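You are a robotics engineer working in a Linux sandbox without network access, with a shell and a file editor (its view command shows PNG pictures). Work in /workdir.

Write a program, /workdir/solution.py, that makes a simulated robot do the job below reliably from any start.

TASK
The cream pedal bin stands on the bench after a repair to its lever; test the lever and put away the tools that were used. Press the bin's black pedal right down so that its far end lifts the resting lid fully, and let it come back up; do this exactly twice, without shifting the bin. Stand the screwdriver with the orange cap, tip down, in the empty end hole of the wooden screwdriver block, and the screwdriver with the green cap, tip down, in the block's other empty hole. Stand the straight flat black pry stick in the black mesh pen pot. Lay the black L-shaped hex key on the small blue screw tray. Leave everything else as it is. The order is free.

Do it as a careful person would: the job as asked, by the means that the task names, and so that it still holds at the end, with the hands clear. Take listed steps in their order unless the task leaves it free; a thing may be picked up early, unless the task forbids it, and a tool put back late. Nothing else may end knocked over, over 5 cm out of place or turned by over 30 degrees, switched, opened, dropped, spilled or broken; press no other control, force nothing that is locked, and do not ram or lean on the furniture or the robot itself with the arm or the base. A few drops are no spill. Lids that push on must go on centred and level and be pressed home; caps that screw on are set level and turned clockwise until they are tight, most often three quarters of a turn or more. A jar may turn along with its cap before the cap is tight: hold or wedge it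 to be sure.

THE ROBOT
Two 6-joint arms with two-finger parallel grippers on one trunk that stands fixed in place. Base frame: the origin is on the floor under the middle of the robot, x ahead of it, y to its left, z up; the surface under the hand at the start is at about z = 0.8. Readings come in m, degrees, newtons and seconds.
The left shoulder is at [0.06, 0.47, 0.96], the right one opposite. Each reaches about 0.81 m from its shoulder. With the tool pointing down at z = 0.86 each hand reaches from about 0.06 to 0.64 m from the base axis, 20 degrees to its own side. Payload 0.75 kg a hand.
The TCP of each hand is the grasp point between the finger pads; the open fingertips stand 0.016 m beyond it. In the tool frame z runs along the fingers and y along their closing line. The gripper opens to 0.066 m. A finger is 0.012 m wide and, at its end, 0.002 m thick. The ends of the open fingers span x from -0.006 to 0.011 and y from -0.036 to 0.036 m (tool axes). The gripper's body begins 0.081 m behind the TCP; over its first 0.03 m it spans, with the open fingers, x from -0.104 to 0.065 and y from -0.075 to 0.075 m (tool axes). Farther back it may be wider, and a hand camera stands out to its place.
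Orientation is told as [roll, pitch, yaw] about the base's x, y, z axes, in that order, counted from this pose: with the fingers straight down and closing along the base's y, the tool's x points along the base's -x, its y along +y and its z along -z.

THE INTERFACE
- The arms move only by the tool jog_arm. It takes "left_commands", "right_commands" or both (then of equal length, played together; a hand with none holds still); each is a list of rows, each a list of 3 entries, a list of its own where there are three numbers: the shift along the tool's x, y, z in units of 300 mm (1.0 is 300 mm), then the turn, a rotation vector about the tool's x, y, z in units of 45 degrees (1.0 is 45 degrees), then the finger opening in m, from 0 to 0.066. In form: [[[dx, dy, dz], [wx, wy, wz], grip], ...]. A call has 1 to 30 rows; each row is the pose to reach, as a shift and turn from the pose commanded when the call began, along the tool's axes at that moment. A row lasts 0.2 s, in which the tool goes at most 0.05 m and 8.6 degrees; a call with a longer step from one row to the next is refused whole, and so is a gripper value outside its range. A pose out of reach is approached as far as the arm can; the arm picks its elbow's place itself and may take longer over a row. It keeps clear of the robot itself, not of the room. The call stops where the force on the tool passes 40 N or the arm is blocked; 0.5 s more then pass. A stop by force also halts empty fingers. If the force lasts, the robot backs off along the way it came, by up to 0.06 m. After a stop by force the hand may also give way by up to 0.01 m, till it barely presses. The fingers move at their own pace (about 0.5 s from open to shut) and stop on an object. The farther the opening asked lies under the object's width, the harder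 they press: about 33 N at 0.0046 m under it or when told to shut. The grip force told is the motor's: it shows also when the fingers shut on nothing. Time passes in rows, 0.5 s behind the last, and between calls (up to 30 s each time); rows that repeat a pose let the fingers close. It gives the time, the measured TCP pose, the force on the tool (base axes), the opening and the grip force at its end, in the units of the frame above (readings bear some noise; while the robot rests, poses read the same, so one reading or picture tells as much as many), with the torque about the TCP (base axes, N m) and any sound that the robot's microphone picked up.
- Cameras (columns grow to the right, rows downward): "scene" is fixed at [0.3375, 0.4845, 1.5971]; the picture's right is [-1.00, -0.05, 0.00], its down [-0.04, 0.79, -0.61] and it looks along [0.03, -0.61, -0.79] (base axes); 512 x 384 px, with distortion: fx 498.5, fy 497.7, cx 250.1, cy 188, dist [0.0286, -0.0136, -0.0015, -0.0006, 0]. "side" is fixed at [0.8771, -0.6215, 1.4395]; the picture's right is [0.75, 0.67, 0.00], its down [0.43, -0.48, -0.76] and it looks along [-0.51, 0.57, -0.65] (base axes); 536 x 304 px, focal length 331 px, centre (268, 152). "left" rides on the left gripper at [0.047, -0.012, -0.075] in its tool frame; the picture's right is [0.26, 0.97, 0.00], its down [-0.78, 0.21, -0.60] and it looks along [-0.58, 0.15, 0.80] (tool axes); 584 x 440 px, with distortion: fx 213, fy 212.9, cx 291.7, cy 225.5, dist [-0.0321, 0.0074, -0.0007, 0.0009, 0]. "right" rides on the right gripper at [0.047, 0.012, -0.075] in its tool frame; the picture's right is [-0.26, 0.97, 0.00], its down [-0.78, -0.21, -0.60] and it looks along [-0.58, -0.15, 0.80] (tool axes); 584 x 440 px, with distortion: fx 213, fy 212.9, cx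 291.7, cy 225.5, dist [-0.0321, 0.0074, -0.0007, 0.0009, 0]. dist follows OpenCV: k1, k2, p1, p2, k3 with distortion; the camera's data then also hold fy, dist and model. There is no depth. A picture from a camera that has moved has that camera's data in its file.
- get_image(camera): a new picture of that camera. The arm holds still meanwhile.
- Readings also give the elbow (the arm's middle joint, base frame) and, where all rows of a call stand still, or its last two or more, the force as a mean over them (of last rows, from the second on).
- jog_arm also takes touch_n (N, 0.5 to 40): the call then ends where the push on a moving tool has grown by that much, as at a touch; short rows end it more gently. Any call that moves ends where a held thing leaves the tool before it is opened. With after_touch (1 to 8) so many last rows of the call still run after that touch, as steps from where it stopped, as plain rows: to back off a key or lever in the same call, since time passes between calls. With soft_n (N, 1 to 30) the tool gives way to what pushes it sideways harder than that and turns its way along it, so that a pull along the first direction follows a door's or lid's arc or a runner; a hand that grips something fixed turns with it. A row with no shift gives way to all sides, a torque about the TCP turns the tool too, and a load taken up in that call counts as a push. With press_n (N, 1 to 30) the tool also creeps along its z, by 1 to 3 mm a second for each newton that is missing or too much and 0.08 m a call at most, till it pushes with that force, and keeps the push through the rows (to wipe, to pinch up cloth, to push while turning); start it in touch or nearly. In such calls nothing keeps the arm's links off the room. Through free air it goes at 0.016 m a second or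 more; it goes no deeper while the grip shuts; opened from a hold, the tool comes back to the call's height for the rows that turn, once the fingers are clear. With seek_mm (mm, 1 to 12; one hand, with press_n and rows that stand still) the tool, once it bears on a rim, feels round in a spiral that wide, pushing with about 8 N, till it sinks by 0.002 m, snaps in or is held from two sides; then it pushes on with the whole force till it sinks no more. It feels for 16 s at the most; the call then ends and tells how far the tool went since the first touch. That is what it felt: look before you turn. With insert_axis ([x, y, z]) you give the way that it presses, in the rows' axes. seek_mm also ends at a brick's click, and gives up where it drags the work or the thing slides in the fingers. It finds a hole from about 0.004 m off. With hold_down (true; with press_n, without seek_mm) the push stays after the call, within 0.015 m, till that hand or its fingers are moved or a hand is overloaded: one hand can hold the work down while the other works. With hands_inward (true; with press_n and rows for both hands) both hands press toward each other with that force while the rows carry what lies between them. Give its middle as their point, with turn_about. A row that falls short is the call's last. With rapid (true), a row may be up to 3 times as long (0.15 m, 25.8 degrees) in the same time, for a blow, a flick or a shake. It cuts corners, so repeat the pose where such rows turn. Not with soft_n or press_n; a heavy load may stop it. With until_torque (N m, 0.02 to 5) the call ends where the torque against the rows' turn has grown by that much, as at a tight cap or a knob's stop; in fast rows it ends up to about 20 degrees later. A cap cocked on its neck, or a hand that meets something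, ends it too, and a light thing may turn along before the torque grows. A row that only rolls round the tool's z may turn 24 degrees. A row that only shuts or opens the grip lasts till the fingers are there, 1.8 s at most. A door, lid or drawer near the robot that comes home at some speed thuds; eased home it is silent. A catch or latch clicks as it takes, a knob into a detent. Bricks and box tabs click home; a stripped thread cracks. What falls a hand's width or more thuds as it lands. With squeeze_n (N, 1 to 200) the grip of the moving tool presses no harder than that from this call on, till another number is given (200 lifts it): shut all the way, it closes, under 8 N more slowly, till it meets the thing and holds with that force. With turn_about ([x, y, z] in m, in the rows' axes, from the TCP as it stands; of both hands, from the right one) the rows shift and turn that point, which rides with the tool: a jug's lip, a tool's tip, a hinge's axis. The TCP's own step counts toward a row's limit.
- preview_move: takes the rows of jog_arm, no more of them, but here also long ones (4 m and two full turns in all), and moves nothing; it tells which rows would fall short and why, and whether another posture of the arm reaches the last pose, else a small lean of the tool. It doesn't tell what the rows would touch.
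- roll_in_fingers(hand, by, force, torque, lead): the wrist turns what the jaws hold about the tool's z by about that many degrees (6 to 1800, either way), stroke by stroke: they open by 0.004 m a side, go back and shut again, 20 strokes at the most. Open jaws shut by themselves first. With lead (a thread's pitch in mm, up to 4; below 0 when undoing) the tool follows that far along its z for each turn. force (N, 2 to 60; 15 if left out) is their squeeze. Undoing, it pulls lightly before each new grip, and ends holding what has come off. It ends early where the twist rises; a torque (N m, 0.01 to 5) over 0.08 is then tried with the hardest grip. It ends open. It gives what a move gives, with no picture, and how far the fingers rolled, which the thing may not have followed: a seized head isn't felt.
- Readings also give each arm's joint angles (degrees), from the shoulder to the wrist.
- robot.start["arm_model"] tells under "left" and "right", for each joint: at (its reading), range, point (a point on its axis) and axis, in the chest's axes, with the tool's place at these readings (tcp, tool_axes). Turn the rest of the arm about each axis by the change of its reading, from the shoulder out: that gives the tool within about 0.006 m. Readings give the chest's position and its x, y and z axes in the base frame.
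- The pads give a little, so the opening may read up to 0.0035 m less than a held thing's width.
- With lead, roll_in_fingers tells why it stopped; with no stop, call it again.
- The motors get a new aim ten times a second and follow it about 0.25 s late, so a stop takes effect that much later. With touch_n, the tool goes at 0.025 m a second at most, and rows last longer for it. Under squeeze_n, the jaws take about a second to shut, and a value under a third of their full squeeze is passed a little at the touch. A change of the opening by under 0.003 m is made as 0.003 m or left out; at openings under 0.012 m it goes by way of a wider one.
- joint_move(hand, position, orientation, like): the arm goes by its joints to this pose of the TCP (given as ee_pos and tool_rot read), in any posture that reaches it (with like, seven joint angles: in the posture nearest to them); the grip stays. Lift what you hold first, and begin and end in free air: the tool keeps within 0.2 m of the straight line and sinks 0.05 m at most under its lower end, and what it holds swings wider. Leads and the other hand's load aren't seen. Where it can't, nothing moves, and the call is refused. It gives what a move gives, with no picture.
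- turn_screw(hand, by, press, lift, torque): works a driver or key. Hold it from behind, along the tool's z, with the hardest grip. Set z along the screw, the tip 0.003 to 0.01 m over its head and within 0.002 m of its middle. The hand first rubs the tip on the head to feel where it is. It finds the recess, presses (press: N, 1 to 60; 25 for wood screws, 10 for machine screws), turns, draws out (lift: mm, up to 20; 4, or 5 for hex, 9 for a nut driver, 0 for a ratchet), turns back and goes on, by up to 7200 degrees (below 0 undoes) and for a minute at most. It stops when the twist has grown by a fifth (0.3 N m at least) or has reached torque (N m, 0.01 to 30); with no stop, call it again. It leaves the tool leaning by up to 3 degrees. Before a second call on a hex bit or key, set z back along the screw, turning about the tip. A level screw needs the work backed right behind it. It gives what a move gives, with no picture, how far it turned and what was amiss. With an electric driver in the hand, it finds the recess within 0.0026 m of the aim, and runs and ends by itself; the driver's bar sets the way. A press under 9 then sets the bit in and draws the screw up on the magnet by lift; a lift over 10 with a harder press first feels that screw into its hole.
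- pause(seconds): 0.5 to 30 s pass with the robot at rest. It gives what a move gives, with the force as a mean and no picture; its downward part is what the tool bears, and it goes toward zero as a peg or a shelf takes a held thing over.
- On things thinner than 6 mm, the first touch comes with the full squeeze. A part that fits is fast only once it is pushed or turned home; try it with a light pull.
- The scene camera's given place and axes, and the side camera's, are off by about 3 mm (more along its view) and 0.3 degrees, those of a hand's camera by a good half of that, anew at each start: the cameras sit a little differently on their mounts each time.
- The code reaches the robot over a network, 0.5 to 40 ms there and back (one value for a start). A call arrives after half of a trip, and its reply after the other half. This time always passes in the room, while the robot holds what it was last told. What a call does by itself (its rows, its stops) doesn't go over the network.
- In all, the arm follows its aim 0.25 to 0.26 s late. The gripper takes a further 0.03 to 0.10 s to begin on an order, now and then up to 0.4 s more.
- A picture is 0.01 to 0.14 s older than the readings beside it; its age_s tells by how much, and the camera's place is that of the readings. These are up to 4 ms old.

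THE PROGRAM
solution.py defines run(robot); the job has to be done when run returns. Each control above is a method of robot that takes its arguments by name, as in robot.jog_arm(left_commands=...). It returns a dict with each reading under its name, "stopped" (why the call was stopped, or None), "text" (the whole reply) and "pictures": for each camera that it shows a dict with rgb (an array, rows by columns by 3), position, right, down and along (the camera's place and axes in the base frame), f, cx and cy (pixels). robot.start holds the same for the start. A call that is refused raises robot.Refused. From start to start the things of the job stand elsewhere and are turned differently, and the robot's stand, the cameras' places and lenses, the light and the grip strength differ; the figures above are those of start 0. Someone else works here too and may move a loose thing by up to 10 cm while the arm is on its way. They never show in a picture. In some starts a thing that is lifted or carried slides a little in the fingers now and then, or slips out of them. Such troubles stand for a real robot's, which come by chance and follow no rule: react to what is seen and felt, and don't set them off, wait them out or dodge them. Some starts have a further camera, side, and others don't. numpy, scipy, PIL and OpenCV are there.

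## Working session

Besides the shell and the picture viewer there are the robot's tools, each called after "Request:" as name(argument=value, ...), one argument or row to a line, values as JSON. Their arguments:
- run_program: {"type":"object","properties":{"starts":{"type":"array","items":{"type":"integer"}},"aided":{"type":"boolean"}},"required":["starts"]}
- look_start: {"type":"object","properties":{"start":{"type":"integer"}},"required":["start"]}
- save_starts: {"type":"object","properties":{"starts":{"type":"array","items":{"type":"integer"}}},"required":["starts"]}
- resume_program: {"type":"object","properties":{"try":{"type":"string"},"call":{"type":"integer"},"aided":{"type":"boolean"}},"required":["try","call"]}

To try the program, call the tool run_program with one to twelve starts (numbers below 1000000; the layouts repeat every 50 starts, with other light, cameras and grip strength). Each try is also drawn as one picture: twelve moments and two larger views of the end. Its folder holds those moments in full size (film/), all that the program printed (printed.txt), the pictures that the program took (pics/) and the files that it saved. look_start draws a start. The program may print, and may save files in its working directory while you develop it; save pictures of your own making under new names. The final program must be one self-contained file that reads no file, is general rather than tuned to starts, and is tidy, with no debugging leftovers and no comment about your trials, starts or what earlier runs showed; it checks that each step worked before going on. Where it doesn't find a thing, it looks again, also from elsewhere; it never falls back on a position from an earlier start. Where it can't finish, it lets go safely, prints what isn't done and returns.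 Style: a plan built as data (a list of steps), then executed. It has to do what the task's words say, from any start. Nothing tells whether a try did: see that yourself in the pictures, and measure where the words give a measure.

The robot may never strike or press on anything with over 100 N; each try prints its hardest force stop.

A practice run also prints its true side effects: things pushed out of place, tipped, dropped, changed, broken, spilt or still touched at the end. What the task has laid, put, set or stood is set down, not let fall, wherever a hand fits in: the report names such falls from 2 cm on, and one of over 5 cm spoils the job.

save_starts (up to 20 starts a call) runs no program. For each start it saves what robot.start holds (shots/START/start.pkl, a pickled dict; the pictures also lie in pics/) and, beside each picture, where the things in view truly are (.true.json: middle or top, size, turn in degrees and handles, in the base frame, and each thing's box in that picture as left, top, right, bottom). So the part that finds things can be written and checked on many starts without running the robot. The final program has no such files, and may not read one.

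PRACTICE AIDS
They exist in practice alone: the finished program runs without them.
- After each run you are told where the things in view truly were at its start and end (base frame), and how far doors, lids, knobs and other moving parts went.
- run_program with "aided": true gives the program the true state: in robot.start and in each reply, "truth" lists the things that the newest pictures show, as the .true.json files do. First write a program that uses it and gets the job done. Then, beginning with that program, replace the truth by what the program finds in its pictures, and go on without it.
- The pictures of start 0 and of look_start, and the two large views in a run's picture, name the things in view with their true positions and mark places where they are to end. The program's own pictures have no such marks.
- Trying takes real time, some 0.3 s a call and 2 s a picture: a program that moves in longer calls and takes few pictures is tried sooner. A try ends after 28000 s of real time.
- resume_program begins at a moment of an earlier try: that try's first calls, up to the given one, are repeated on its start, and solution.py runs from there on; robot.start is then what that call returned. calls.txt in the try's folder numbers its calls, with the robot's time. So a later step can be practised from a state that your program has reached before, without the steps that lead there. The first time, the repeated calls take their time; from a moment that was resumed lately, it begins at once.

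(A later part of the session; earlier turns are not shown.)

View /workdir/runs/017_start133/film.png

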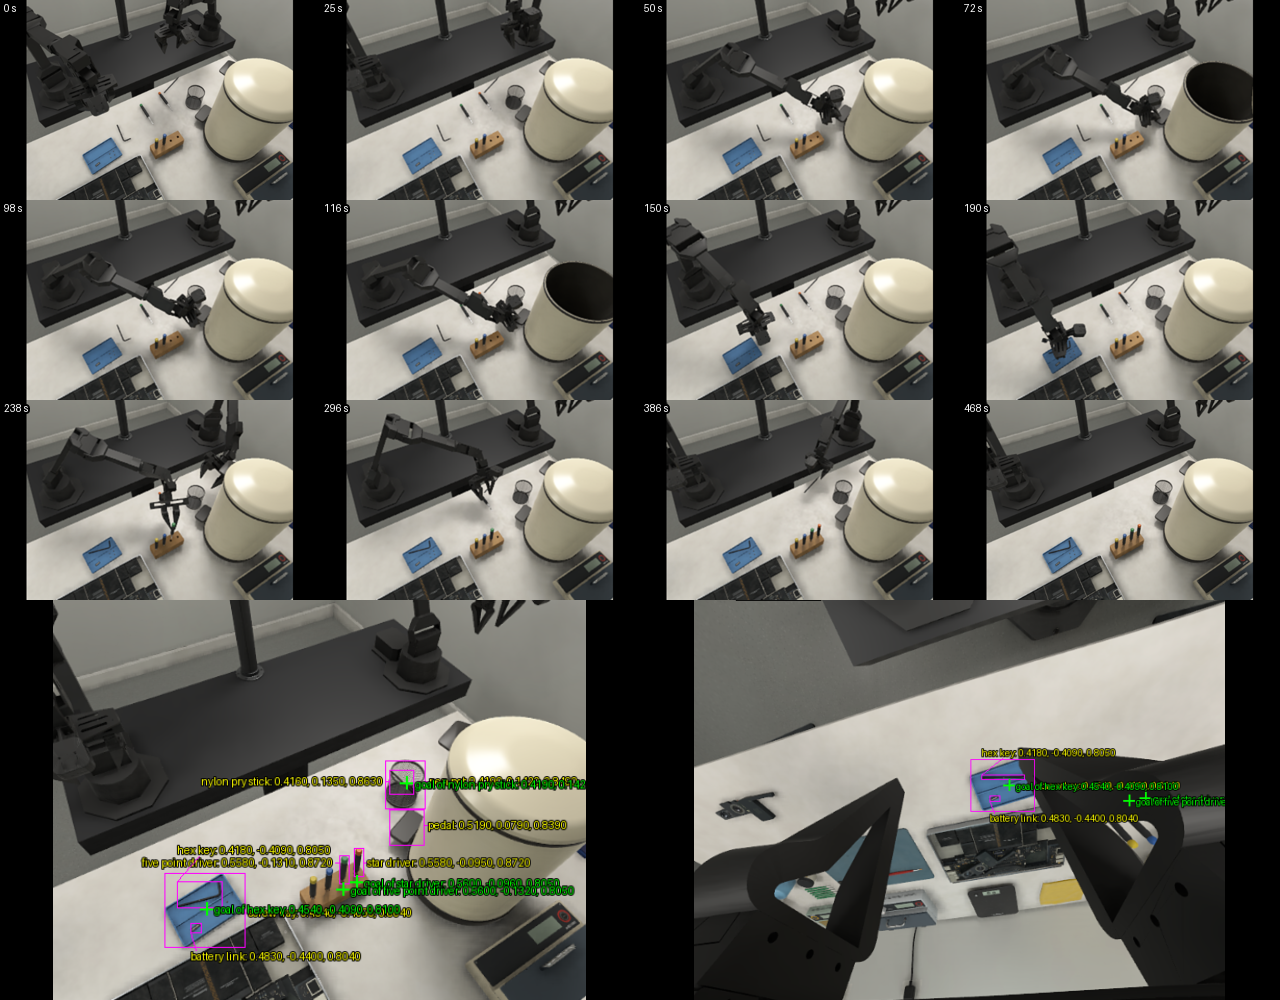

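```bash
cd /workdir/dev; cat clear.py; export OMP_NUM_THREADS=1 OPENBLAS_NUM_THREADS=1; python clear.py 017_start133 182 226 "pen pot" | cut -c1-220
```

```text
from dbg import *; import io,contextlib,replay
run=sys.argv[1]; k0,k1=int(sys.argv[2]),int(sys.argv[3]); name=sys.argv[4]
ns={}; exec(open(f'/workdir/runs/{run}/solution.py').read(),ns)
L=pickle.load(open(f'/workdir/runs/{run}/log.pkl','rb')); r=replay.Replay(L); r.last=k1; rec=ns['Recorder'](r); out=[]
A=ns['Arm']; play=A.play
def p2(s,postures,*a,**kw):
    if len(rec.log)>k0:
        t=s.world.things[name]
        for a0,b0 in zip([s.sent,*postures],postures):
            for q in line(a0,b0,8):
                B=s.hand.balls(q); d=(t.distance(B[:,:3])-B[:,3]); e=9
                if s.load():
                    H=np.vstack([p.balls() for p in s.load()[0].shape.parts]); e=(t.distance(carry(s.hand.pose(q)@s.load()[1],H[:,:3]))-H[:,3]).min()
                out.append(f'{len(rec.log)} {s.side} tcp {s.hand.pose(q)[:3,3]*1000} hand {d.min()*1000:.0f} ({d.argmin()}) load {e*1000:.0f} q {q/DEG}')
    return play(s,postures,*a,**kw)
A.play=p2
try:
    with contextlib.redirect_stdout(io.StringIO()): ns['real_run'](rec)
except KeyboardInterrupt: pass
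print('\n'.join(out))
185 left tcp [462.2 111.9 987.9] hand 67 (36) load 9000 q [ -28.9   16.2  110.6 -106.7   41.6  -87.6]
185 left tcp [458.2 109.5 989.3] hand 75 (36) load 9000 q [ -29.8   15.4  111.5 -108.5   40.2  -73.4]
185 left tcp [454.  107.4 990.5] hand 82 (36) load 9000 q [ -30.8   14.6  112.4 -110.3   38.8  -59.2]
185 left tcp [449.7 105.5 991.4] hand 79 (15) load 9000 q [ -31.8   13.8  113.4 -112.2   37.4  -45. ]
185 left tcp [445.2 103.9 992.1] hand 72 (15) load 9000 q [ -32.7   13.   114.3 -114.    36.   -30.8]
185 left tcp [440.6 102.5 992.5] hand 65 (15) load 9000 q [ -33.7   12.2  115.2 -115.8   34.6  -16.6]
185 left tcp [435.8 101.4 992.7] hand 60 (15) load 9000 q [ -34.7   11.4  116.2 -117.6   33.2   -2.4]
185 left tcp [430.8 100.5 992.6] hand 57 (15) load 9000 q [ -35.6   10.6  117.1 -119.4   31.8   11.8]
185 left tcp [430.8 100.5 992.6] hand 57 (15) load 9000 q [ -35.6   10.6  117.1 -119.4   31.8   11.8]
185 left tcp [430.7 100.5 992.6] hand 57 (15) load 9000 q [ -35.7   10.5  117.1 -119.5   31.8   12.1]
185 left tcp [430.6 100.5 992.6] hand 57 (15) load 9000 q [ -35.7   10.5  117.1 -119.5   31.8   12.4]
185 left tcp [430.5 100.5 992.6] hand 57 (15) load 9000 q [ -35.7   10.5  117.2 -119.5   31.7   12.7]
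185 left tcp [430.4 100.5 992.5] hand 57 (15) load 9000 q [ -35.7   10.5  117.2 -119.6   31.7   13. ]
185 left tcp [430.3 100.5 992.5] hand 57 (15) load 9000 q [ -35.7   10.5  117.2 -119.6   31.7   13.3]
185 left tcp [430.2 100.5 992.5] hand 57 (15) load 9000 q [ -35.7   10.5  117.2 -119.7   31.7   13.6]
185 left tcp [430.1 100.5 992.5] hand 57 (15) load 9000 q [ -35.8   10.4  117.2 -119.7   31.6   13.8]
185 left tcp [430.1 100.5 992.5] hand 57 (15) load 9000 q [ -35.8   10.4  117.2 -119.7   31.6   13.8]
185 left tcp [430.1 100.5 992.5] hand 57 (15) load 9000 q [ -35.8   10.4  117.2 -119.7   31.6   14. ]
185 left tcp [430.  100.5 992.5] hand 57 (15) load 9000 q [ -35.8   10.4  117.2 -119.7   31.6   14.1]
185 left tcp [430.  100.5 992.5] hand 57 (15) load 9000 q [ -35.8   10.4  117.3 -119.7   31.6   14.3]
185 left tcp [429.9 100.5 992.5] hand 57 (15) load 9000 q [ -35.8   10.4  117.3 -119.8   31.6   14.4]
185 left tcp [429.9 100.5 992.5] hand 57 (15) load 9000 q [ -35.8   10.4  117.3 -119.8   31.6   14.6]
185 left tcp [429.8 100.5 992.4] hand 57 (15) load 9000 q [ -35.8   10.4  117.3 -119.8   31.5   14.7]
185 left tcp [429.8 100.5 992.4] hand 57 (15) load 9000 q [ -35.8   10.4  117.3 -119.8   31.5   14.8]
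187 left tcp [429.9 100.2 992.3] hand 57 (15) load 9000 q [ -35.8   10.4  117.3 -119.8   31.5   14.8]
187 left tcp [381.5  79.7 991.9] hand 59 (6) load 9000 q [ -38.2    8.8  117.2 -102.6   36.2   18. ]
187 left tcp [333.   73.5 982.7] hand 71 (9) load 9000 q [-40.5   7.3 117.2 -85.3  40.9  21.3]
187 left tcp [290.6  82.3 966.9] hand 87 (15) load 9000 q [-42.9   5.7 117.2 -68.1  45.5  24.5]
187 left tcp [259.7 104.7 948.4] hand 102 (15) load 9000 q [-45.3   4.2 117.1 -50.8  50.2  27.7]
187 left tcp [244.2 137.3 932.2] hand 114 (18) load 9000 q [-47.6   2.6 117.1 -33.6  54.9  30.9]
187 left tcp [245.2 175.3 923. ] hand 123 (18) load 9000 q [-50.    1.1 117.  -16.3  59.5  34.1]
187 left tcp [261.2 213.3 925.3] hand 132 (15) load 9000 q [-52.3  -0.5 117.    0.9  64.2  37.3]
187 left tcp [261.2 213.3 925.3] hand 132 (15) load 9000 q [-52.3  -0.5 117.    0.9  64.2  37.3]
187 left tcp [294.5 216.4 919.8] hand 111 (12) load 9000 q [-55.3   2.1 116.2  16.3  61.4  37.4]
187 left tcp [326.4 207.6 923.2] hand 87 (6) load 9000 q [-58.2   4.7 115.4  31.8  58.5  37.4]
187 left tcp [352.6 185.9 933.2] hand 61 (0) load 9000 q [-61.1   7.3 114.5  47.2  55.7  37.5]
187 left tcp [369.2 152.5 946.4] hand 55 (0) load 9000 q [-64.    9.9 113.7  62.6  52.8  37.6]
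187 left tcp [373.3 109.9 959.9] hand 47 (24) load 9000 q [-66.9  12.5 112.9  78.   50.   37.7]
187 left tcp [363.   61.7 970.6] hand 54 (24) load 9000 q [-69.8  15.2 112.1  93.4  47.1  37.8]
187 left tcp [338.2  12.4 976.1] hand 78 (27) load 9000 q [-72.8  17.8 111.3 108.8  44.3  37.8]
187 left tcp [338.2  12.4 976.1] hand 78 (27) load 9000 q [-72.8  17.8 111.3 108.8  44.3  37.8]
187 left tcp [337.6  11.5 976.1] hand 79 (27) load 9000 q [-72.8  17.8 111.3 109.1  44.2  37.8]
187 left tcp [337.   10.6 976.1] hand 80 (27) load 9000 q [-72.9  17.9 111.3 109.4  44.2  37.8]
187 left tcp [336.4   9.8 976.2] hand 80 (27) load 9000 q [-72.9  17.9 111.2 109.7  44.1  37.8]
187 left tcp [335.8   8.9 976.2] hand 81 (27) load 9000 q [-73.   18.  111.2 110.   44.1  37.8]
187 left tcp [335.1   8.  976.2] hand 82 (27) load 9000 q [-73.   18.  111.2 110.2  44.   37.8]
187 left tcp [334.5   7.1 976.3] hand 82 (27) load 9000 q [-73.1  18.1 111.2 110.5  44.   37.8]
187 left tcp [333.9   6.2 976.3] hand 83 (27) load 9000 q [-73.1  18.1 111.2 110.8  43.9  37.8]
187 left tcp [333.9   6.2 976.3] hand 83 (27) load 9000 q [-73.1  18.1 111.2 110.8  43.9  37.8]
187 left tcp [333.6   5.7 976.3] hand 83 (27) load 9000 q [-73.2  18.1 111.2 111.   43.9  37.8]
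187 left tcp [333.3   5.3 976.3] hand 84 (27) load 9000 q [-73.2  18.2 111.2 111.1  43.9  37.8]
187 left tcp [333.    4.9 976.3] hand 84 (30) load 9000 q [-73.2  18.2 111.2 111.2  43.8  37.8]
187 left tcp [332.7   4.4 976.3] hand 84 (30) load 9000 q [-73.2  18.2 111.2 111.4  43.8  37.8]
187 left tcp [332.3   4.  976.3] hand 85 (30) load 9000 q [-73.3  18.2 111.1 111.5  43.8  37.8]
187 left tcp [332.    3.5 976.4] hand 85 (30) load 9000 q [-73.3  18.3 111.1 111.7  43.8  37.8]
187 left tcp [331.7   3.1 976.4] hand 85 (30) load 9000 q [-73.3  18.3 111.1 111.8  43.7  37.8]
191 left tcp [330.2   5.3 977. ] hand 85 (30) load 9000 q [-73.3  18.3 111.1 111.8  43.7  37.8]
191 left tcp [353.1  31.  985.6] hand 76 (30) load 9000 q [-70.9  16.6 112.  108.5  46.   37.1]
191 left tcp [373.5  58.4 993.3] hand 77 (33) load 9000 q [-68.6  15.  112.8 105.2  48.3  36.3]
191 left tcp [ 391.4   87.3 1000.1] hand 81 (36) load 9000 q [-66.2  13.3 113.7 101.8  50.5  35.5]
191 left tcp [ 406.6  117.2 1006. ] hand 89 (33) load 9000 q [-63.8  11.6 114.5  98.5  52.8  34.7]
191 left tcp [ 418.9  148.  1011. ] hand 102 (33) load 9000 q [-61.4  10.  115.4  95.2  55.1  33.9]
191 left tcp [ 428.4  179.2 1015.2] hand 100 (62) load 9000 q [-59.    8.3 116.3  91.9  57.4  33.2]
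191 left tcp [ 434.9  210.6 1018.5] hand 102 (62) load 9000 q [-56.6   6.7 117.1  88.5  59.6  32.4]
191 left tcp [ 434.9  210.6 1018.5] hand 102 (62) load 9000 q [-56.6   6.7 117.1  88.5  59.6  32.4]
191 left tcp [ 446.   293.6 1037.3] hand 128 (62) load 9000 q [-48.9   1.6 116.   76.4  65.3  28.1]
191 left tcp [ 435.1  366.5 1048.4] hand 174 (62) load 9000 q [-41.2  -3.5 115.   64.2  71.   23.9]
191 left tcp [ 408.4  423.  1054.9] hand 229 (62) load 9000 q [-33.5  -8.6 113.9  52.1  76.8  19.6]
191 left tcp [ 372.7  460.3 1060.2] hand 287 (62) load 9000 q [-25.8 -13.6 112.8  39.9  82.5  15.3]
191 left tcp [ 334.5  479.  1067.6] hand 339 (48) load 9000 q [-18.1 -18.7 111.8  27.8  88.2  11.1]
191 left tcp [ 297.9  482.  1079.8] hand 371 (42) load 9000 q [-10.4 -23.8 110.7  15.6  93.9   6.8]
191 left tcp [ 265.1  473.4 1098. ] hand 390 (24) load 9000 q [ -2.7 -28.9 109.6   3.5  99.6   2.6]
191 left tcp [ 265.1  473.4 1098. ] hand 390 (24) load 9000 q [ -2.7 -28.9 109.6   3.5  99.6   2.6]
191 left tcp [ 264.3  473.1 1098.5] hand 390 (24) load 9000 q [ -2.5 -29.  109.6   3.2  99.7   2.5]
191 left tcp [ 263.6  472.8 1099. ] hand 390 (24) load 9000 q [ -2.3 -29.1 109.6   2.9  99.9   2.4]
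191 left tcp [ 262.9  472.5 1099.6] hand 390 (24) load 9000 q [ -2.1 -29.2 109.5   2.6 100.    2.3]
191 left tcp [ 262.2  472.2 1100.1] hand 391 (24) load 9000 q [ -2.  -29.4 109.5   2.4 100.1   2.2]
191 left tcp [ 261.4  471.9 1100.6] hand 391 (24) load 9000 q [ -1.8 -29.5 109.5   2.1 100.3   2.1]
191 left tcp [ 260.7  471.5 1101.1] hand 391 (24) load 9000 q [ -1.6 -29.6 109.5   1.8 100.4   2. ]
191 left tcp [ 260.   471.2 1101.6] hand 391 (24) load 9000 q [ -1.4 -29.7 109.4   1.5 100.5   1.9]
191 left tcp [ 260.   471.2 1101.6] hand 391 (24) load 9000 q [ -1.4 -29.7 109.4   1.5 100.5   1.9]
191 left tcp [ 259.7  471.  1101.9] hand 391 (24) load 9000 q [ -1.3 -29.8 109.4   1.4 100.6   1.8]
191 left tcp [ 259.3  470.9 1102.2] hand 392 (24) load 9000 q [ -1.2 -29.8 109.4   1.2 100.7   1.8]
191 left tcp [ 258.9  470.7 1102.4] hand 392 (24) load 9000 q [ -1.1 -29.9 109.4   1.1 100.7   1.7]
191 left tcp [ 258.6  470.5 1102.7] hand 392 (24) load 9000 q [ -1.  -30.  109.4   0.9 100.8   1.7]
191 left tcp [ 258.2  470.4 1103. ] hand 392 (24) load 9000 q [ -1.  -30.  109.4   0.8 100.9   1.6]
191 left tcp [ 257.9  470.2 1103.2] hand 392 (24) load 9000 q [ -0.9 -30.1 109.4   0.6 100.9   1.6]
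191 left tcp [ 257.5  470.  1103.5] hand 392 (24) load 9000 q [ -0.8 -30.1 109.4   0.5 101.    1.5]
193 right tcp [ 549.4 -127.9  962.2] hand 109 (62) load 215 q [ 51.5  38.6  70.  -65.8  64.1 -84.3]
193 right tcp [ 549.9 -128.7  967.2] hand 111 (62) load 216 q [ 51.4  38.2  69.7 -65.6  64.4 -84.6]
193 right tcp [ 550.2 -129.7  972.1] hand 113 (62) load 217 q [ 51.4  37.8  69.5 -65.4  64.6 -84.8]
193 right tcp [ 550.6 -130.6  977. ] hand 116 (62) load 219 q [ 51.3  37.4  69.3 -65.2  64.9 -85.1]
193 right tcp [ 550.9 -131.6  981.9] hand 118 (62) load 221 q [ 51.2  37.   69.  -65.   65.1 -85.4]
193 right tcp [ 551.2 -132.6  986.8] hand 121 (62) load 222 q [ 51.1  36.6  68.8 -64.8  65.4 -85.6]
193 right tcp [ 551.5 -133.6  991.7] hand 124 (62) load 223 q [ 51.   36.2  68.6 -64.6  65.6 -85.9]
193 right tcp [ 551.7 -134.7  996.6] hand 127 (62) load 223 q [ 50.9  35.8  68.3 -64.3  65.9 -86.2]
194 right tcp [ 551.7 -134.7  996.6] hand 127 (62) load 223 q [ 50.9  35.8  68.3 -64.3  65.9 -86.2]
194 right tcp [ 551.4 -133.6  991.6] hand 124 (62) load 223 q [ 51.   36.2  68.6 -64.5  65.6 -85.9]
194 right tcp [ 551.1 -132.6  986.6] hand 121 (62) load 222 q [ 51.1  36.6  68.8 -64.7  65.4 -85.7]
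194 right tcp [ 550.7 -131.6  981.5] hand 118 (62) load 221 q [ 51.2  37.   69.  -64.9  65.2 -85.4]
194 right tcp [ 550.4 -130.7  976.4] hand 116 (62) load 219 q [ 51.3  37.4  69.2 -65.   65.  -85.1]
194 right tcp [ 549.9 -129.8  971.4] hand 113 (62) load 217 q [ 51.4  37.8  69.4 -65.2  64.8 -84.9]
194 right tcp [ 549.5 -128.9  966.3] hand 111 (62) load 216 q [ 51.5  38.3  69.6 -65.4  64.6 -84.6]
194 right tcp [ 549.  -128.1  961.2] hand 108 (62) load 214 q [ 51.5  38.7  69.9 -65.6  64.3 -84.4]
195 right tcp [ 549.  -128.1  961.2] hand 108 (62) load 214 q [ 51.5  38.7  69.9 -65.6  64.3 -84.4]
195 right tcp [ 549.3 -128.8  965.5] hand 110 (62) load 215 q [ 51.5  38.3  69.7 -65.4  64.5 -84.5]
195 right tcp [ 549.5 -129.6  969.7] hand 112 (62) load 217 q [ 51.4  37.9  69.6 -65.3  64.7 -84.6]
195 right tcp [ 549.7 -130.4  973.9] hand 114 (62) load 218 q [ 51.4  37.6  69.5 -65.2  64.9 -84.7]
195 right tcp [ 549.9 -131.2  978.1] hand 116 (62) load 219 q [ 51.3  37.2  69.4 -65.1  65.1 -84.8]
195 right tcp [ 550.1 -132.1  982.4] hand 119 (62) load 221 q [ 51.2  36.8  69.2 -65.   65.2 -84.9]
195 right tcp [ 550.2 -133.   986.6] hand 121 (62) load 221 q [ 51.2  36.4  69.1 -64.8  65.4 -85.1]
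195 right tcp [ 550.3 -133.8  990.8] hand 123 (62) load 222 q [ 51.1  36.1  69.  -64.7  65.6 -85.2]
196 right tcp [ 550.3 -133.9  990.8] hand 123 (62) load 222 q [ 51.1  36.1  69.  -64.7  65.6 -85.2]
196 right tcp [ 550.  -132.8  985.7] hand 120 (62) load 221 q [ 51.2  36.5  69.2 -64.9  65.4 -84.9]
196 right tcp [ 549.6 -131.9  980.7] hand 118 (62) load 220 q [ 51.3  36.9  69.4 -65.1  65.2 -84.6]
196 right tcp [ 549.2 -130.9  975.6] hand 115 (62) load 218 q [ 51.4  37.3  69.6 -65.2  64.9 -84.4]
196 right tcp [ 548.8 -130.   970.6] hand 112 (62) load 217 q [ 51.5  37.7  69.9 -65.4  64.7 -84.1]
196 right tcp [ 548.4 -129.2  965.5] hand 110 (62) load 215 q [ 51.5  38.1  70.1 -65.6  64.5 -83.9]
196 right tcp [ 547.9 -128.3  960.4] hand 108 (62) load 214 q [ 51.6  38.6  70.3 -65.8  64.3 -83.6]
196 right tcp [ 547.3 -127.5  955.4] hand 106 (62) load 213 q [ 51.7  39.   70.5 -65.9  64.1 -83.3]
198 right tcp [ 547.5 -127.8  955.2] hand 106 (62) load 212 q [ 51.7  39.   70.5 -65.9  64.1 -83.3]
198 right tcp [ 547.5 -127.8  954.7] hand 106 (62) load 212 q [ 51.7  39.   70.5 -66.   64.  -83.3]
198 right tcp [ 547.5 -127.8  954.3] hand 105 (62) load 212 q [ 51.7  39.   70.6 -66.   64.  -83.2]
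198 right tcp [ 547.5 -127.8  953.9] hand 105 (62) load 212 q [ 51.7  39.1  70.6 -66.   64.  -83.2]
198 right tcp [ 547.5 -127.8  953.5] hand 105 (62) load 212 q [ 51.7  39.1  70.6 -66.   64.  -83.1]
198 right tcp [ 547.5 -127.8  953. ] hand 105 (62) load 212 q [ 51.7  39.1  70.6 -66.1  63.9 -83. ]
198 right tcp [ 547.5 -127.8  952.6] hand 105 (62) load 212 q [ 51.7  39.2  70.7 -66.1  63.9 -83. ]
198 right tcp [ 547.5 -127.8  952.2] hand 105 (62) load 212 q [ 51.7  39.2  70.7 -66.1  63.9 -82.9]
199 right tcp [ 547.5 -127.8  952.2] hand 105 (62) load 212 q [ 51.7  39.2  70.7 -66.1  63.9 -82.9]
199 right tcp [ 547.5 -127.8  951.7] hand 105 (62) load 212 q [ 51.7  39.2  70.7 -66.2  63.9 -82.9]
199 right tcp [ 547.5 -127.8  951.3] hand 104 (62) load 212 q [ 51.7  39.3  70.8 -66.2  63.8 -82.8]
199 right tcp [ 547.5 -127.8  950.9] hand 104 (62) load 212 q [ 51.7  39.3  70.8 -66.2  63.8 -82.7]
199 right tcp [ 547.5 -127.8  950.5] hand 104 (62) load 212 q [ 51.7  39.3  70.8 -66.2  63.8 -82.7]
199 right tcp [ 547.5 -127.8  950. ] hand 104 (62) load 212 q [ 51.7  39.4  70.8 -66.3  63.8 -82.6]
199 right tcp [ 547.5 -127.8  949.6] hand 104 (62) load 212 q [ 51.7  39.4  70.9 -66.3  63.7 -82.6]
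199 right tcp [ 547.5 -127.8  949.2] hand 104 (62) load 212 q [ 51.7  39.4  70.9 -66.3  63.7 -82.5]
200 right tcp [ 547.5 -127.8  949.2] hand 104 (62) load 212 q [ 51.7  39.4  70.9 -66.3  63.7 -82.5]
200 right tcp [ 547.5 -127.8  948.7] hand 104 (62) load 212 q [ 51.7  39.5  70.9 -66.3  63.7 -82.4]
200 right tcp [ 547.5 -127.8  948.3] hand 103 (62) load 212 q [ 51.7  39.5  70.9 -66.4  63.7 -82.4]
200 right tcp [ 547.5 -127.8  947.9] hand 103 (62) load 212 q [ 51.7  39.5  71.  -66.4  63.6 -82.3]
< truncated lines 161-269 >
...47.4 -127.8  907.2] hand 93 (48) load 212 q [ 51.7  43.   72.9 -68.9  61.5 -76.8]
214 right tcp [ 547.5 -127.8  906.7] hand 93 (48) load 212 q [ 51.7  43.   72.9 -68.9  61.4 -76.7]
214 right tcp [ 547.5 -127.8  906.3] hand 93 (48) load 212 q [ 51.7  43.1  73.  -69.   61.4 -76.7]
214 right tcp [ 547.5 -127.8  905.9] hand 93 (48) load 212 q [ 51.7  43.1  73.  -69.   61.4 -76.6]
214 right tcp [ 547.5 -127.8  905.5] hand 92 (48) load 212 q [ 51.7  43.2  73.  -69.   61.4 -76.6]
214 right tcp [ 547.5 -127.8  905. ] hand 92 (48) load 212 q [ 51.7  43.2  73.  -69.1  61.3 -76.5]
214 right tcp [ 547.5 -127.8  904.6] hand 92 (48) load 212 q [ 51.7  43.2  73.  -69.1  61.3 -76.4]
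214 right tcp [ 547.5 -127.8  904.2] hand 92 (48) load 212 q [ 51.7  43.3  73.  -69.1  61.3 -76.4]
215 right tcp [ 547.5 -127.8  904.2] hand 92 (48) load 212 q [ 51.7  43.3  73.  -69.1  61.3 -76.4]
215 right tcp [ 547.4 -127.8  903.7] hand 92 (48) load 212 q [ 51.7  43.3  73.  -69.1  61.3 -76.3]
215 right tcp [ 547.3 -127.9  903.3] hand 92 (48) load 212 q [ 51.7  43.3  73.1 -69.2  61.3 -76.2]
215 right tcp [ 547.2 -127.9  902.9] hand 91 (48) load 212 q [ 51.7  43.4  73.1 -69.2  61.2 -76.2]
215 right tcp [ 547.2 -128.   902.5] hand 91 (48) load 212 q [ 51.7  43.4  73.2 -69.2  61.2 -76.1]
215 right tcp [ 547.1 -128.   902. ] hand 91 (48) load 212 q [ 51.7  43.4  73.2 -69.3  61.2 -76. ]
215 right tcp [ 547.  -128.   901.6] hand 91 (48) load 212 q [ 51.8  43.4  73.3 -69.3  61.2 -75.9]
215 right tcp [ 546.9 -128.1  901.2] hand 91 (48) load 212 q [ 51.8  43.5  73.3 -69.3  61.2 -75.9]
216 right tcp [ 546.9 -128.1  901.2] hand 91 (48) load 212 q [ 51.8  43.5  73.3 -69.3  61.2 -75.9]
216 right tcp [ 546.9 -128.1  901.8] hand 91 (48) load 212 q [ 51.8  43.4  73.3 -69.3  61.2 -75.9]
216 right tcp [ 546.9 -128.1  902.4] hand 91 (48) load 212 q [ 51.8  43.3  73.3 -69.3  61.2 -76. ]
216 right tcp [ 546.9 -128.1  903. ] hand 91 (48) load 212 q [ 51.8  43.3  73.3 -69.2  61.2 -76.1]
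216 right tcp [ 546.9 -128.1  903.6] hand 92 (48) load 212 q [ 51.8  43.2  73.3 -69.2  61.3 -76.2]
216 right tcp [ 546.9 -128.1  904.1] hand 92 (48) load 212 q [ 51.8  43.2  73.2 -69.2  61.3 -76.3]
216 right tcp [ 546.9 -128.1  904.7] hand 92 (48) load 212 q [ 51.8  43.1  73.2 -69.1  61.3 -76.3]
216 right tcp [ 546.9 -128.1  905.3] hand 92 (48) load 212 q [ 51.8  43.1  73.2 -69.1  61.3 -76.4]
218 right tcp [ 547. -128.  905.] hand 92 (48) load 9000 q [ 51.8  43.1  73.2 -69.1  61.3 -76.4]
218 right tcp [ 547. -128.  905.] hand 92 (48) load 9000 q [ 51.8  43.1  73.2 -69.1  61.3 -76.4]
218 right tcp [ 547. -128.  905.] hand 92 (48) load 9000 q [ 51.8  43.1  73.2 -69.1  61.3 -76.4]
218 right tcp [ 547. -128.  905.] hand 92 (48) load 9000 q [ 51.8  43.1  73.2 -69.1  61.3 -76.4]
218 right tcp [ 547. -128.  905.] hand 92 (48) load 9000 q [ 51.8  43.1  73.2 -69.1  61.3 -76.4]
218 right tcp [ 547. -128.  905.] hand 92 (48) load 9000 q [ 51.8  43.1  73.2 -69.1  61.3 -76.4]
218 right tcp [ 547. -128.  905.] hand 92 (48) load 9000 q [ 51.8  43.1  73.2 -69.1  61.3 -76.4]
218 right tcp [ 547. -128.  905.] hand 92 (48) load 9000 q [ 51.8  43.1  73.2 -69.1  61.3 -76.4]
219 right tcp [ 547. -128.  905.] hand 92 (48) load 9000 q [ 51.8  43.1  73.2 -69.1  61.3 -76.4]
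219 right tcp [ 546.9 -128.   906.8] hand 93 (48) load 9000 q [ 51.8  42.9  73.2 -69.   61.4 -76.4]
219 right tcp [ 546.9 -128.1  908.6] hand 94 (48) load 9000 q [ 51.8  42.7  73.2 -69.   61.5 -76.4]
219 right tcp [ 546.9 -128.1  910.3] hand 95 (48) load 9000 q [ 51.8  42.5  73.2 -68.9  61.5 -76.4]
219 right tcp [ 546.9 -128.2  912.1] hand 96 (48) load 9000 q [ 51.8  42.3  73.2 -68.9  61.6 -76.4]
219 right tcp [ 546.9 -128.2  913.9] hand 96 (62) load 9000 q [ 51.8  42.1  73.2 -68.8  61.6 -76.4]
219 right tcp [ 546.8 -128.3  915.7] hand 96 (62) load 9000 q [ 51.8  41.9  73.2 -68.7  61.7 -76.4]
219 right tcp [ 546.8 -128.4  917.4] hand 97 (62) load 9000 q [ 51.8  41.7  73.2 -68.7  61.7 -76.4]
219 right tcp [ 546.8 -128.4  917.4] hand 97 (62) load 9000 q [ 51.8  41.7  73.2 -68.7  61.7 -76.4]
219 right tcp [ 544.8 -127.6  918.7] hand 96 (62) load 9000 q [ 52.   41.5  73.4 -68.6  61.9 -76.4]
219 right tcp [ 542.8 -126.9  919.9] hand 96 (62) load 9000 q [ 52.2  41.3  73.6 -68.5  62.1 -76.3]
219 right tcp [ 540.7 -126.1  921.2] hand 95 (62) load 9000 q [ 52.4  41.   73.8 -68.4  62.3 -76.3]
219 right tcp [ 538.7 -125.4  922.5] hand 95 (62) load 9000 q [ 52.7  40.8  74.  -68.4  62.6 -76.3]
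219 right tcp [ 536.7 -124.7  923.7] hand 95 (62) load 9000 q [ 52.9  40.5  74.2 -68.3  62.8 -76.2]
219 right tcp [ 534.6 -124.   924.9] hand 95 (62) load 9000 q [ 53.1  40.3  74.4 -68.2  63.  -76.2]
219 right tcp [ 532.6 -123.3  926.2] hand 95 (62) load 9000 q [ 53.3  40.   74.5 -68.1  63.2 -76.1]
219 right tcp [ 532.6 -123.3  926.2] hand 95 (62) load 9000 q [ 53.3  40.   74.5 -68.1  63.2 -76.1]
219 right tcp [ 530.6 -122.5  927.4] hand 94 (62) load 9000 q [ 53.6  39.8  74.7 -68.   63.4 -76.1]
219 right tcp [ 528.6 -121.8  928.7] hand 94 (62) load 9000 q [ 53.8  39.6  74.9 -67.9  63.6 -76.1]
219 right tcp [ 526.5 -121.1  930. ] hand 94 (48) load 9000 q [ 54.   39.4  75.  -67.8  63.8 -76.1]
219 right tcp [ 524.5 -120.3  931.2] hand 94 (48) load 9000 q [ 54.3  39.1  75.2 -67.8  64.  -76.1]
219 right tcp [ 522.5 -119.6  932.5] hand 94 (48) load 9000 q [ 54.5  38.9  75.3 -67.7  64.3 -76. ]
219 right tcp [ 520.5 -118.9  933.7] hand 94 (48) load 9000 q [ 54.7  38.7  75.5 -67.6  64.5 -76. ]
219 right tcp [ 518.4 -118.3  934.9] hand 94 (48) load 9000 q [ 55.   38.5  75.7 -67.5  64.7 -76. ]
220 right tcp [ 518.4 -118.3  935. ] hand 94 (48) load 9000 q [ 55.   38.5  75.7 -67.5  64.7 -76. ]
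220 right tcp [ 518.4 -118.3  935. ] hand 94 (48) load 9000 q [ 55.   38.5  75.7 -67.5  64.7 -76. ]
220 right tcp [ 518.4 -118.3  935. ] hand 94 (48) load 9000 q [ 55.   38.5  75.7 -67.5  64.7 -76. ]
220 right tcp [ 518.4 -118.3  935. ] hand 94 (48) load 9000 q [ 55.   38.5  75.7 -67.5  64.7 -76. ]
220 right tcp [ 518.4 -118.3  935. ] hand 94 (48) load 9000 q [ 55.   38.5  75.7 -67.5  64.7 -76. ]
220 right tcp [ 518.4 -118.3  935. ] hand 94 (48) load 9000 q [ 55.   38.5  75.7 -67.5  64.7 -76. ]
220 right tcp [ 518.4 -118.3  935. ] hand 94 (48) load 9000 q [ 55.   38.5  75.7 -67.5  64.7 -76. ]
220 right tcp [ 518.4 -118.3  935. ] hand 94 (48) load 9000 q [ 55.   38.5  75.7 -67.5  64.7 -76. ]
222 right tcp [ 518.4 -118.3  935. ] hand 94 (48) load 9000 q [ 55.   38.5  75.7 -67.5  64.7 -76. ]
222 right tcp [ 518.4 -118.2  935.1] hand 94 (48) load 9000 q [ 55.   38.5  75.6 -67.5  64.7 -76. ]
222 right tcp [ 518.5 -118.1  935.2] hand 94 (48) load 9000 q [ 55.   38.5  75.6 -67.4  64.7 -76. ]
222 right tcp [ 518.5 -118.   935.2] hand 94 (48) load 9000 q [ 55.   38.5  75.6 -67.4  64.7 -76.1]
222 right tcp [ 518.5 -117.9  935.3] hand 94 (48) load 9000 q [ 55.   38.5  75.5 -67.3  64.7 -76.1]
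222 right tcp [ 518.5 -117.8  935.4] hand 94 (48) load 9000 q [ 55.   38.5  75.5 -67.3  64.7 -76.1]
222 right tcp [ 518.5 -117.8  935.5] hand 94 (48) load 9000 q [ 55.   38.5  75.5 -67.3  64.7 -76.2]
222 right tcp [ 518.5 -117.7  935.5] hand 94 (48) load 9000 q [ 55.   38.5  75.5 -67.2  64.7 -76.2]
222 right tcp [ 518.5 -117.7  935.5] hand 94 (48) load 9000 q [ 55.   38.5  75.5 -67.2  64.7 -76.2]
222 right tcp [ 518.4 -117.7  937.7] hand 95 (62) load 9000 q [ 55.   38.3  75.4 -67.1  64.8 -76.5]
222 right tcp [ 518.4 -117.8  939.8] hand 95 (62) load 9000 q [ 55.   38.1  75.3 -67.   64.9 -76.8]
222 right tcp [ 518.3 -117.8  942. ] hand 96 (62) load 9000 q [ 55.   37.9  75.2 -66.9  65.1 -77. ]
222 right tcp [ 518.3 -117.9  944.1] hand 97 (62) load 9000 q [ 55.   37.7  75.1 -66.7  65.2 -77.3]
222 right tcp [ 518.2 -118.   946.2] hand 98 (62) load 9000 q [ 55.   37.5  75.  -66.6  65.3 -77.6]
222 right tcp [ 518.2 -118.1  948.4] hand 98 (62) load 9000 q [ 55.   37.3  74.9 -66.5  65.4 -77.9]
222 right tcp [ 518.1 -118.2  950.5] hand 99 (62) load 9000 q [ 55.   37.1  74.8 -66.4  65.5 -78.2]
222 right tcp [ 518.1 -118.2  950.5] hand 99 (62) load 9000 q [ 55.   37.1  74.8 -66.4  65.5 -78.2]
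222 right tcp [ 518.  -118.2  952.6] hand 100 (62) load 9000 q [ 55.   36.9  74.7 -66.3  65.7 -78.5]
222 right tcp [ 518.  -118.3  954.8] hand 101 (62) load 9000 q [ 55.   36.7  74.6 -66.2  65.8 -78.8]
222 right tcp [ 518.  -118.3  956.9] hand 102 (62) load 9000 q [ 55.   36.6  74.5 -66.   65.9 -79. ]
222 right tcp [ 517.9 -118.4  959. ] hand 103 (62) load 9000 q [ 55.   36.4  74.4 -65.9  66.  -79.3]
222 right tcp [ 517.8 -118.5  961.2] hand 103 (62) load 9000 q [ 55.   36.2  74.3 -65.8  66.2 -79.6]
222 right tcp [ 517.8 -118.6  963.3] hand 104 (62) load 9000 q [ 55.   36.   74.1 -65.7  66.3 -79.9]
222 right tcp [ 517.7 -118.7  965.4] hand 105 (62) load 9000 q [ 55.   35.8  74.  -65.6  66.4 -80.2]
222 right tcp [ 517.7 -118.7  965.4] hand 105 (62) load 9000 q [ 55.   35.8  74.  -65.6  66.4 -80.2]
222 right tcp [ 517.7 -118.7  967.6] hand 106 (62) load 9000 q [ 55.   35.7  73.9 -65.4  66.5 -80.5]
222 right tcp [ 517.6 -118.8  969.7] hand 107 (62) load 9000 q [ 55.   35.5  73.8 -65.3  66.7 -80.8]
222 right tcp [ 517.6 -118.8  971.9] hand 109 (62) load 9000 q [ 55.   35.3  73.6 -65.2  66.8 -81.1]
222 right tcp [ 517.5 -118.9  974. ] hand 110 (62) load 9000 q [ 55.   35.2  73.5 -65.1  66.9 -81.4]
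222 right tcp [ 517.4 -119.   976.1] hand 111 (62) load 9000 q [ 55.   35.   73.4 -65.   67.1 -81.7]
222 right tcp [ 517.4 -119.1  978.3] hand 112 (62) load 9000 q [ 55.   34.8  73.2 -64.9  67.2 -82. ]
222 right tcp [ 517.3 -119.2  980.4] hand 113 (62) load 9000 q [ 55.   34.7  73.1 -64.7  67.3 -82.3]
222 right tcp [ 517.3 -119.2  980.4] hand 113 (62) load 9000 q [ 55.   34.7  73.1 -64.7  67.3 -82.3]
222 right tcp [ 517.3 -119.2  982.5] hand 114 (62) load 9000 q [ 55.   34.5  72.9 -64.6  67.5 -82.6]
222 right tcp [ 517.2 -119.3  984.7] hand 115 (62) load 9000 q [ 55.   34.4  72.8 -64.5  67.6 -82.9]
222 right tcp [ 517.2 -119.4  986.8] hand 117 (62) load 9000 q [ 55.   34.2  72.6 -64.4  67.8 -83.2]
222 right tcp [ 517.1 -119.4  988.9] hand 118 (62) load 9000 q [ 55.   34.1  72.4 -64.3  67.9 -83.5]
222 right tcp [ 517.  -119.5  991.1] hand 119 (62) load 9000 q [ 55.   33.9  72.3 -64.2  68.  -83.8]
222 right tcp [ 517.  -119.6  993.2] hand 120 (62) load 9000 q [ 55.   33.8  72.1 -64.1  68.2 -84.1]
222 right tcp [ 516.9 -119.7  995.3] hand 122 (62) load 9000 q [ 55.   33.6  72.  -64.   68.3 -84.4]
223 right tcp [ 516.9 -119.7  995.4] hand 122 (62) load 9000 q [ 55.   33.6  72.  -64.   68.3 -84.4]
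223 right tcp [ 494.8 -103.   978.9] hand 96 (62) load 9000 q [ 57.   33.   73.8 -59.9  66.8 -60.7]
223 right tcp [471.2 -87.4 963.2] hand 88 (62) load 9000 q [ 59.   32.5  75.6 -55.8  65.2 -37. ]
223 right tcp [446.2 -73.  948.3] hand 96 (62) load 9000 q [ 61.1  31.9  77.5 -51.8  63.6 -13.4]
223 right tcp [420.2 -60.  934.3] hand 91 (15) load 9000 q [ 63.1  31.3  79.3 -47.7  62.1  10.3]
223 right tcp [393.1 -48.4 921.3] hand 79 (12) load 9000 q [ 65.1  30.7  81.1 -43.7  60.5  33.9]
223 right tcp [365.2 -38.1 909.2] hand 75 (9) load 9000 q [ 67.2  30.1  83.  -39.6  58.9  57.6]
223 right tcp [336.7 -29.4 898.2] hand 79 (9) load 9000 q [ 69.2  29.5  84.8 -35.6  57.3  81.3]
223 right tcp [336.7 -29.4 898.2] hand 79 (9) load 9000 q [ 69.2  29.5  84.8 -35.6  57.3  81.3]
223 right tcp [336.4 -29.3 898.1] hand 79 (9) load 9000 q [ 69.2  29.5  84.8 -35.5  57.3  81.6]
223 right tcp [336.  -29.2 898. ] hand 79 (9) load 9000 q [ 69.2  29.5  84.8 -35.5  57.3  81.8]
223 right tcp [335.7 -29.1 897.9] hand 79 (9) load 9000 q [ 69.3  29.5  84.9 -35.4  57.3  82.1]
223 right tcp [335.3 -29.  897.8] hand 79 (9) load 9000 q [ 69.3  29.5  84.9 -35.4  57.3  82.4]
223 right tcp [335.  -28.9 897.7] hand 79 (9) load 9000 q [ 69.3  29.5  84.9 -35.3  57.3  82.7]
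223 right tcp [334.6 -28.7 897.6] hand 79 (9) load 9000 q [ 69.3  29.5  84.9 -35.3  57.2  83. ]
223 right tcp [334.3 -28.6 897.6] hand 79 (9) load 9000 q [ 69.4  29.5  84.9 -35.2  57.2  83.3]
223 right tcp [334.3 -28.6 897.6] hand 79 (9) load 9000 q [ 69.4  29.5  84.9 -35.2  57.2  83.3]
223 right tcp [334.1 -28.6 897.5] hand 79 (9) load 9000 q [ 69.4  29.5  85.  -35.2  57.2  83.4]
223 right tcp [333.9 -28.5 897.5] hand 79 (9) load 9000 q [ 69.4  29.4  85.  -35.2  57.2  83.6]
223 right tcp [333.8 -28.5 897.4] hand 79 (9) load 9000 q [ 69.4  29.4  85.  -35.2  57.2  83.7]
223 right tcp [333.6 -28.4 897.4] hand 79 (9) load 9000 q [ 69.4  29.4  85.  -35.1  57.2  83.8]
223 right tcp [333.4 -28.4 897.4] hand 79 (9) load 9000 q [ 69.4  29.4  85.  -35.1  57.2  84. ]
223 right tcp [333.2 -28.3 897.3] hand 80 (9) load 9000 q [ 69.4  29.4  85.  -35.1  57.2  84.1]
223 right tcp [333.1 -28.3 897.3] hand 80 (9) load 9000 q [ 69.4  29.4  85.  -35.1  57.2  84.3]
226 right tcp [332.8 -28.  896.8] hand 80 (9) load 9000 q [ 69.4  29.5  85.  -35.1  57.2  84.3]
226 right tcp [332.7 -28.4 893.6] hand 80 (9) load 9000 q [ 69.4  29.9  85.  -35.1  57.2  84.3]
226 right tcp [332.7 -28.8 890.5] hand 80 (9) load 9000 q [ 69.4  30.2  85.  -35.1  57.2  84.3]
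226 right tcp [332.6 -29.3 887.4] hand 80 (12) load 9000 q [ 69.4  30.6  85.  -35.2  57.2  84.3]
226 right tcp [332.5 -29.7 884.2] hand 80 (12) load 9000 q [ 69.4  31.   85.  -35.2  57.2  84.3]
226 right tcp [332.4 -30.2 881.1] hand 80 (12) load 9000 q [ 69.4  31.3  85.  -35.2  57.2  84.3]
226 right tcp [332.3 -30.7 878. ] hand 80 (15) load 9000 q [ 69.4  31.7  85.  -35.3  57.2  84.3]
226 right tcp [332.2 -31.2 874.9] hand 79 (15) load 9000 q [ 69.4  32.   85.  -35.3  57.2  84.3]
226 right tcp [332.2 -31.2 874.9] hand 79 (15) load 9000 q [ 69.4  32.   85.  -35.3  57.2  84.3]
226 right tcp [332.  -31.2 872.7] hand 79 (15) load 9000 q [ 69.5  32.2  85.2 -35.5  56.8  84.6]
226 right tcp [331.8 -31.1 870.4] hand 79 (15) load 9000 q [ 69.5  32.3  85.4 -35.6  56.4  84.9]
226 right tcp [331.5 -31.  868.2] hand 79 (15) load 9000 q [ 69.5  32.5  85.7 -35.8  56.1  85.2]
226 right tcp [331.3 -31.  866. ] hand 80 (15) load 9000 q [ 69.5  32.6  85.9 -35.9  55.7  85.5]
226 right tcp [331.  -31.  863.7] hand 80 (15) load 9000 q [ 69.6  32.8  86.1 -36.1  55.3  85.8]
226 right tcp [330.7 -30.9 861.5] hand 80 (15) load 9000 q [ 69.6  32.9  86.3 -36.2  54.9  86.1]
226 right tcp [330.4 -30.9 859.3] hand 80 (18) load 9000 q [ 69.6  33.1  86.5 -36.4  54.6  86.4]
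226 right tcp [330.4 -30.9 859.3] hand 80 (18) load 9000 q [ 69.6  33.1  86.5 -36.4  54.6  86.4]
226 right tcp [330.2 -30.9 857. ] hand 80 (18) load 9000 q [ 69.6  33.3  86.7 -36.5  54.2  86.7]
226 right tcp [330.  -30.8 854.8] hand 80 (18) load 9000 q [ 69.7  33.4  86.9 -36.7  53.9  87. ]
226 right tcp [329.7 -30.7 852.6] hand 80 (18) load 9000 q [ 69.7  33.6  87.1 -36.9  53.5  87.3]
226 right tcp [329.4 -30.7 850.3] hand 80 (18) load 9000 q [ 69.7  33.8  87.3 -37.   53.1  87.6]
226 right tcp [329.2 -30.7 848.1] hand 81 (18) load 9000 q [ 69.7  34.   87.4 -37.2  52.8  88. ]
226 right tcp [328.9 -30.6 845.9] hand 81 (18) load 9000 q [ 69.8  34.1  87.6 -37.4  52.4  88.3]
226 right tcp [328.6 -30.6 843.6] hand 81 (18) load 9000 q [ 69.8  34.3  87.8 -37.5  52.1  88.6]
```

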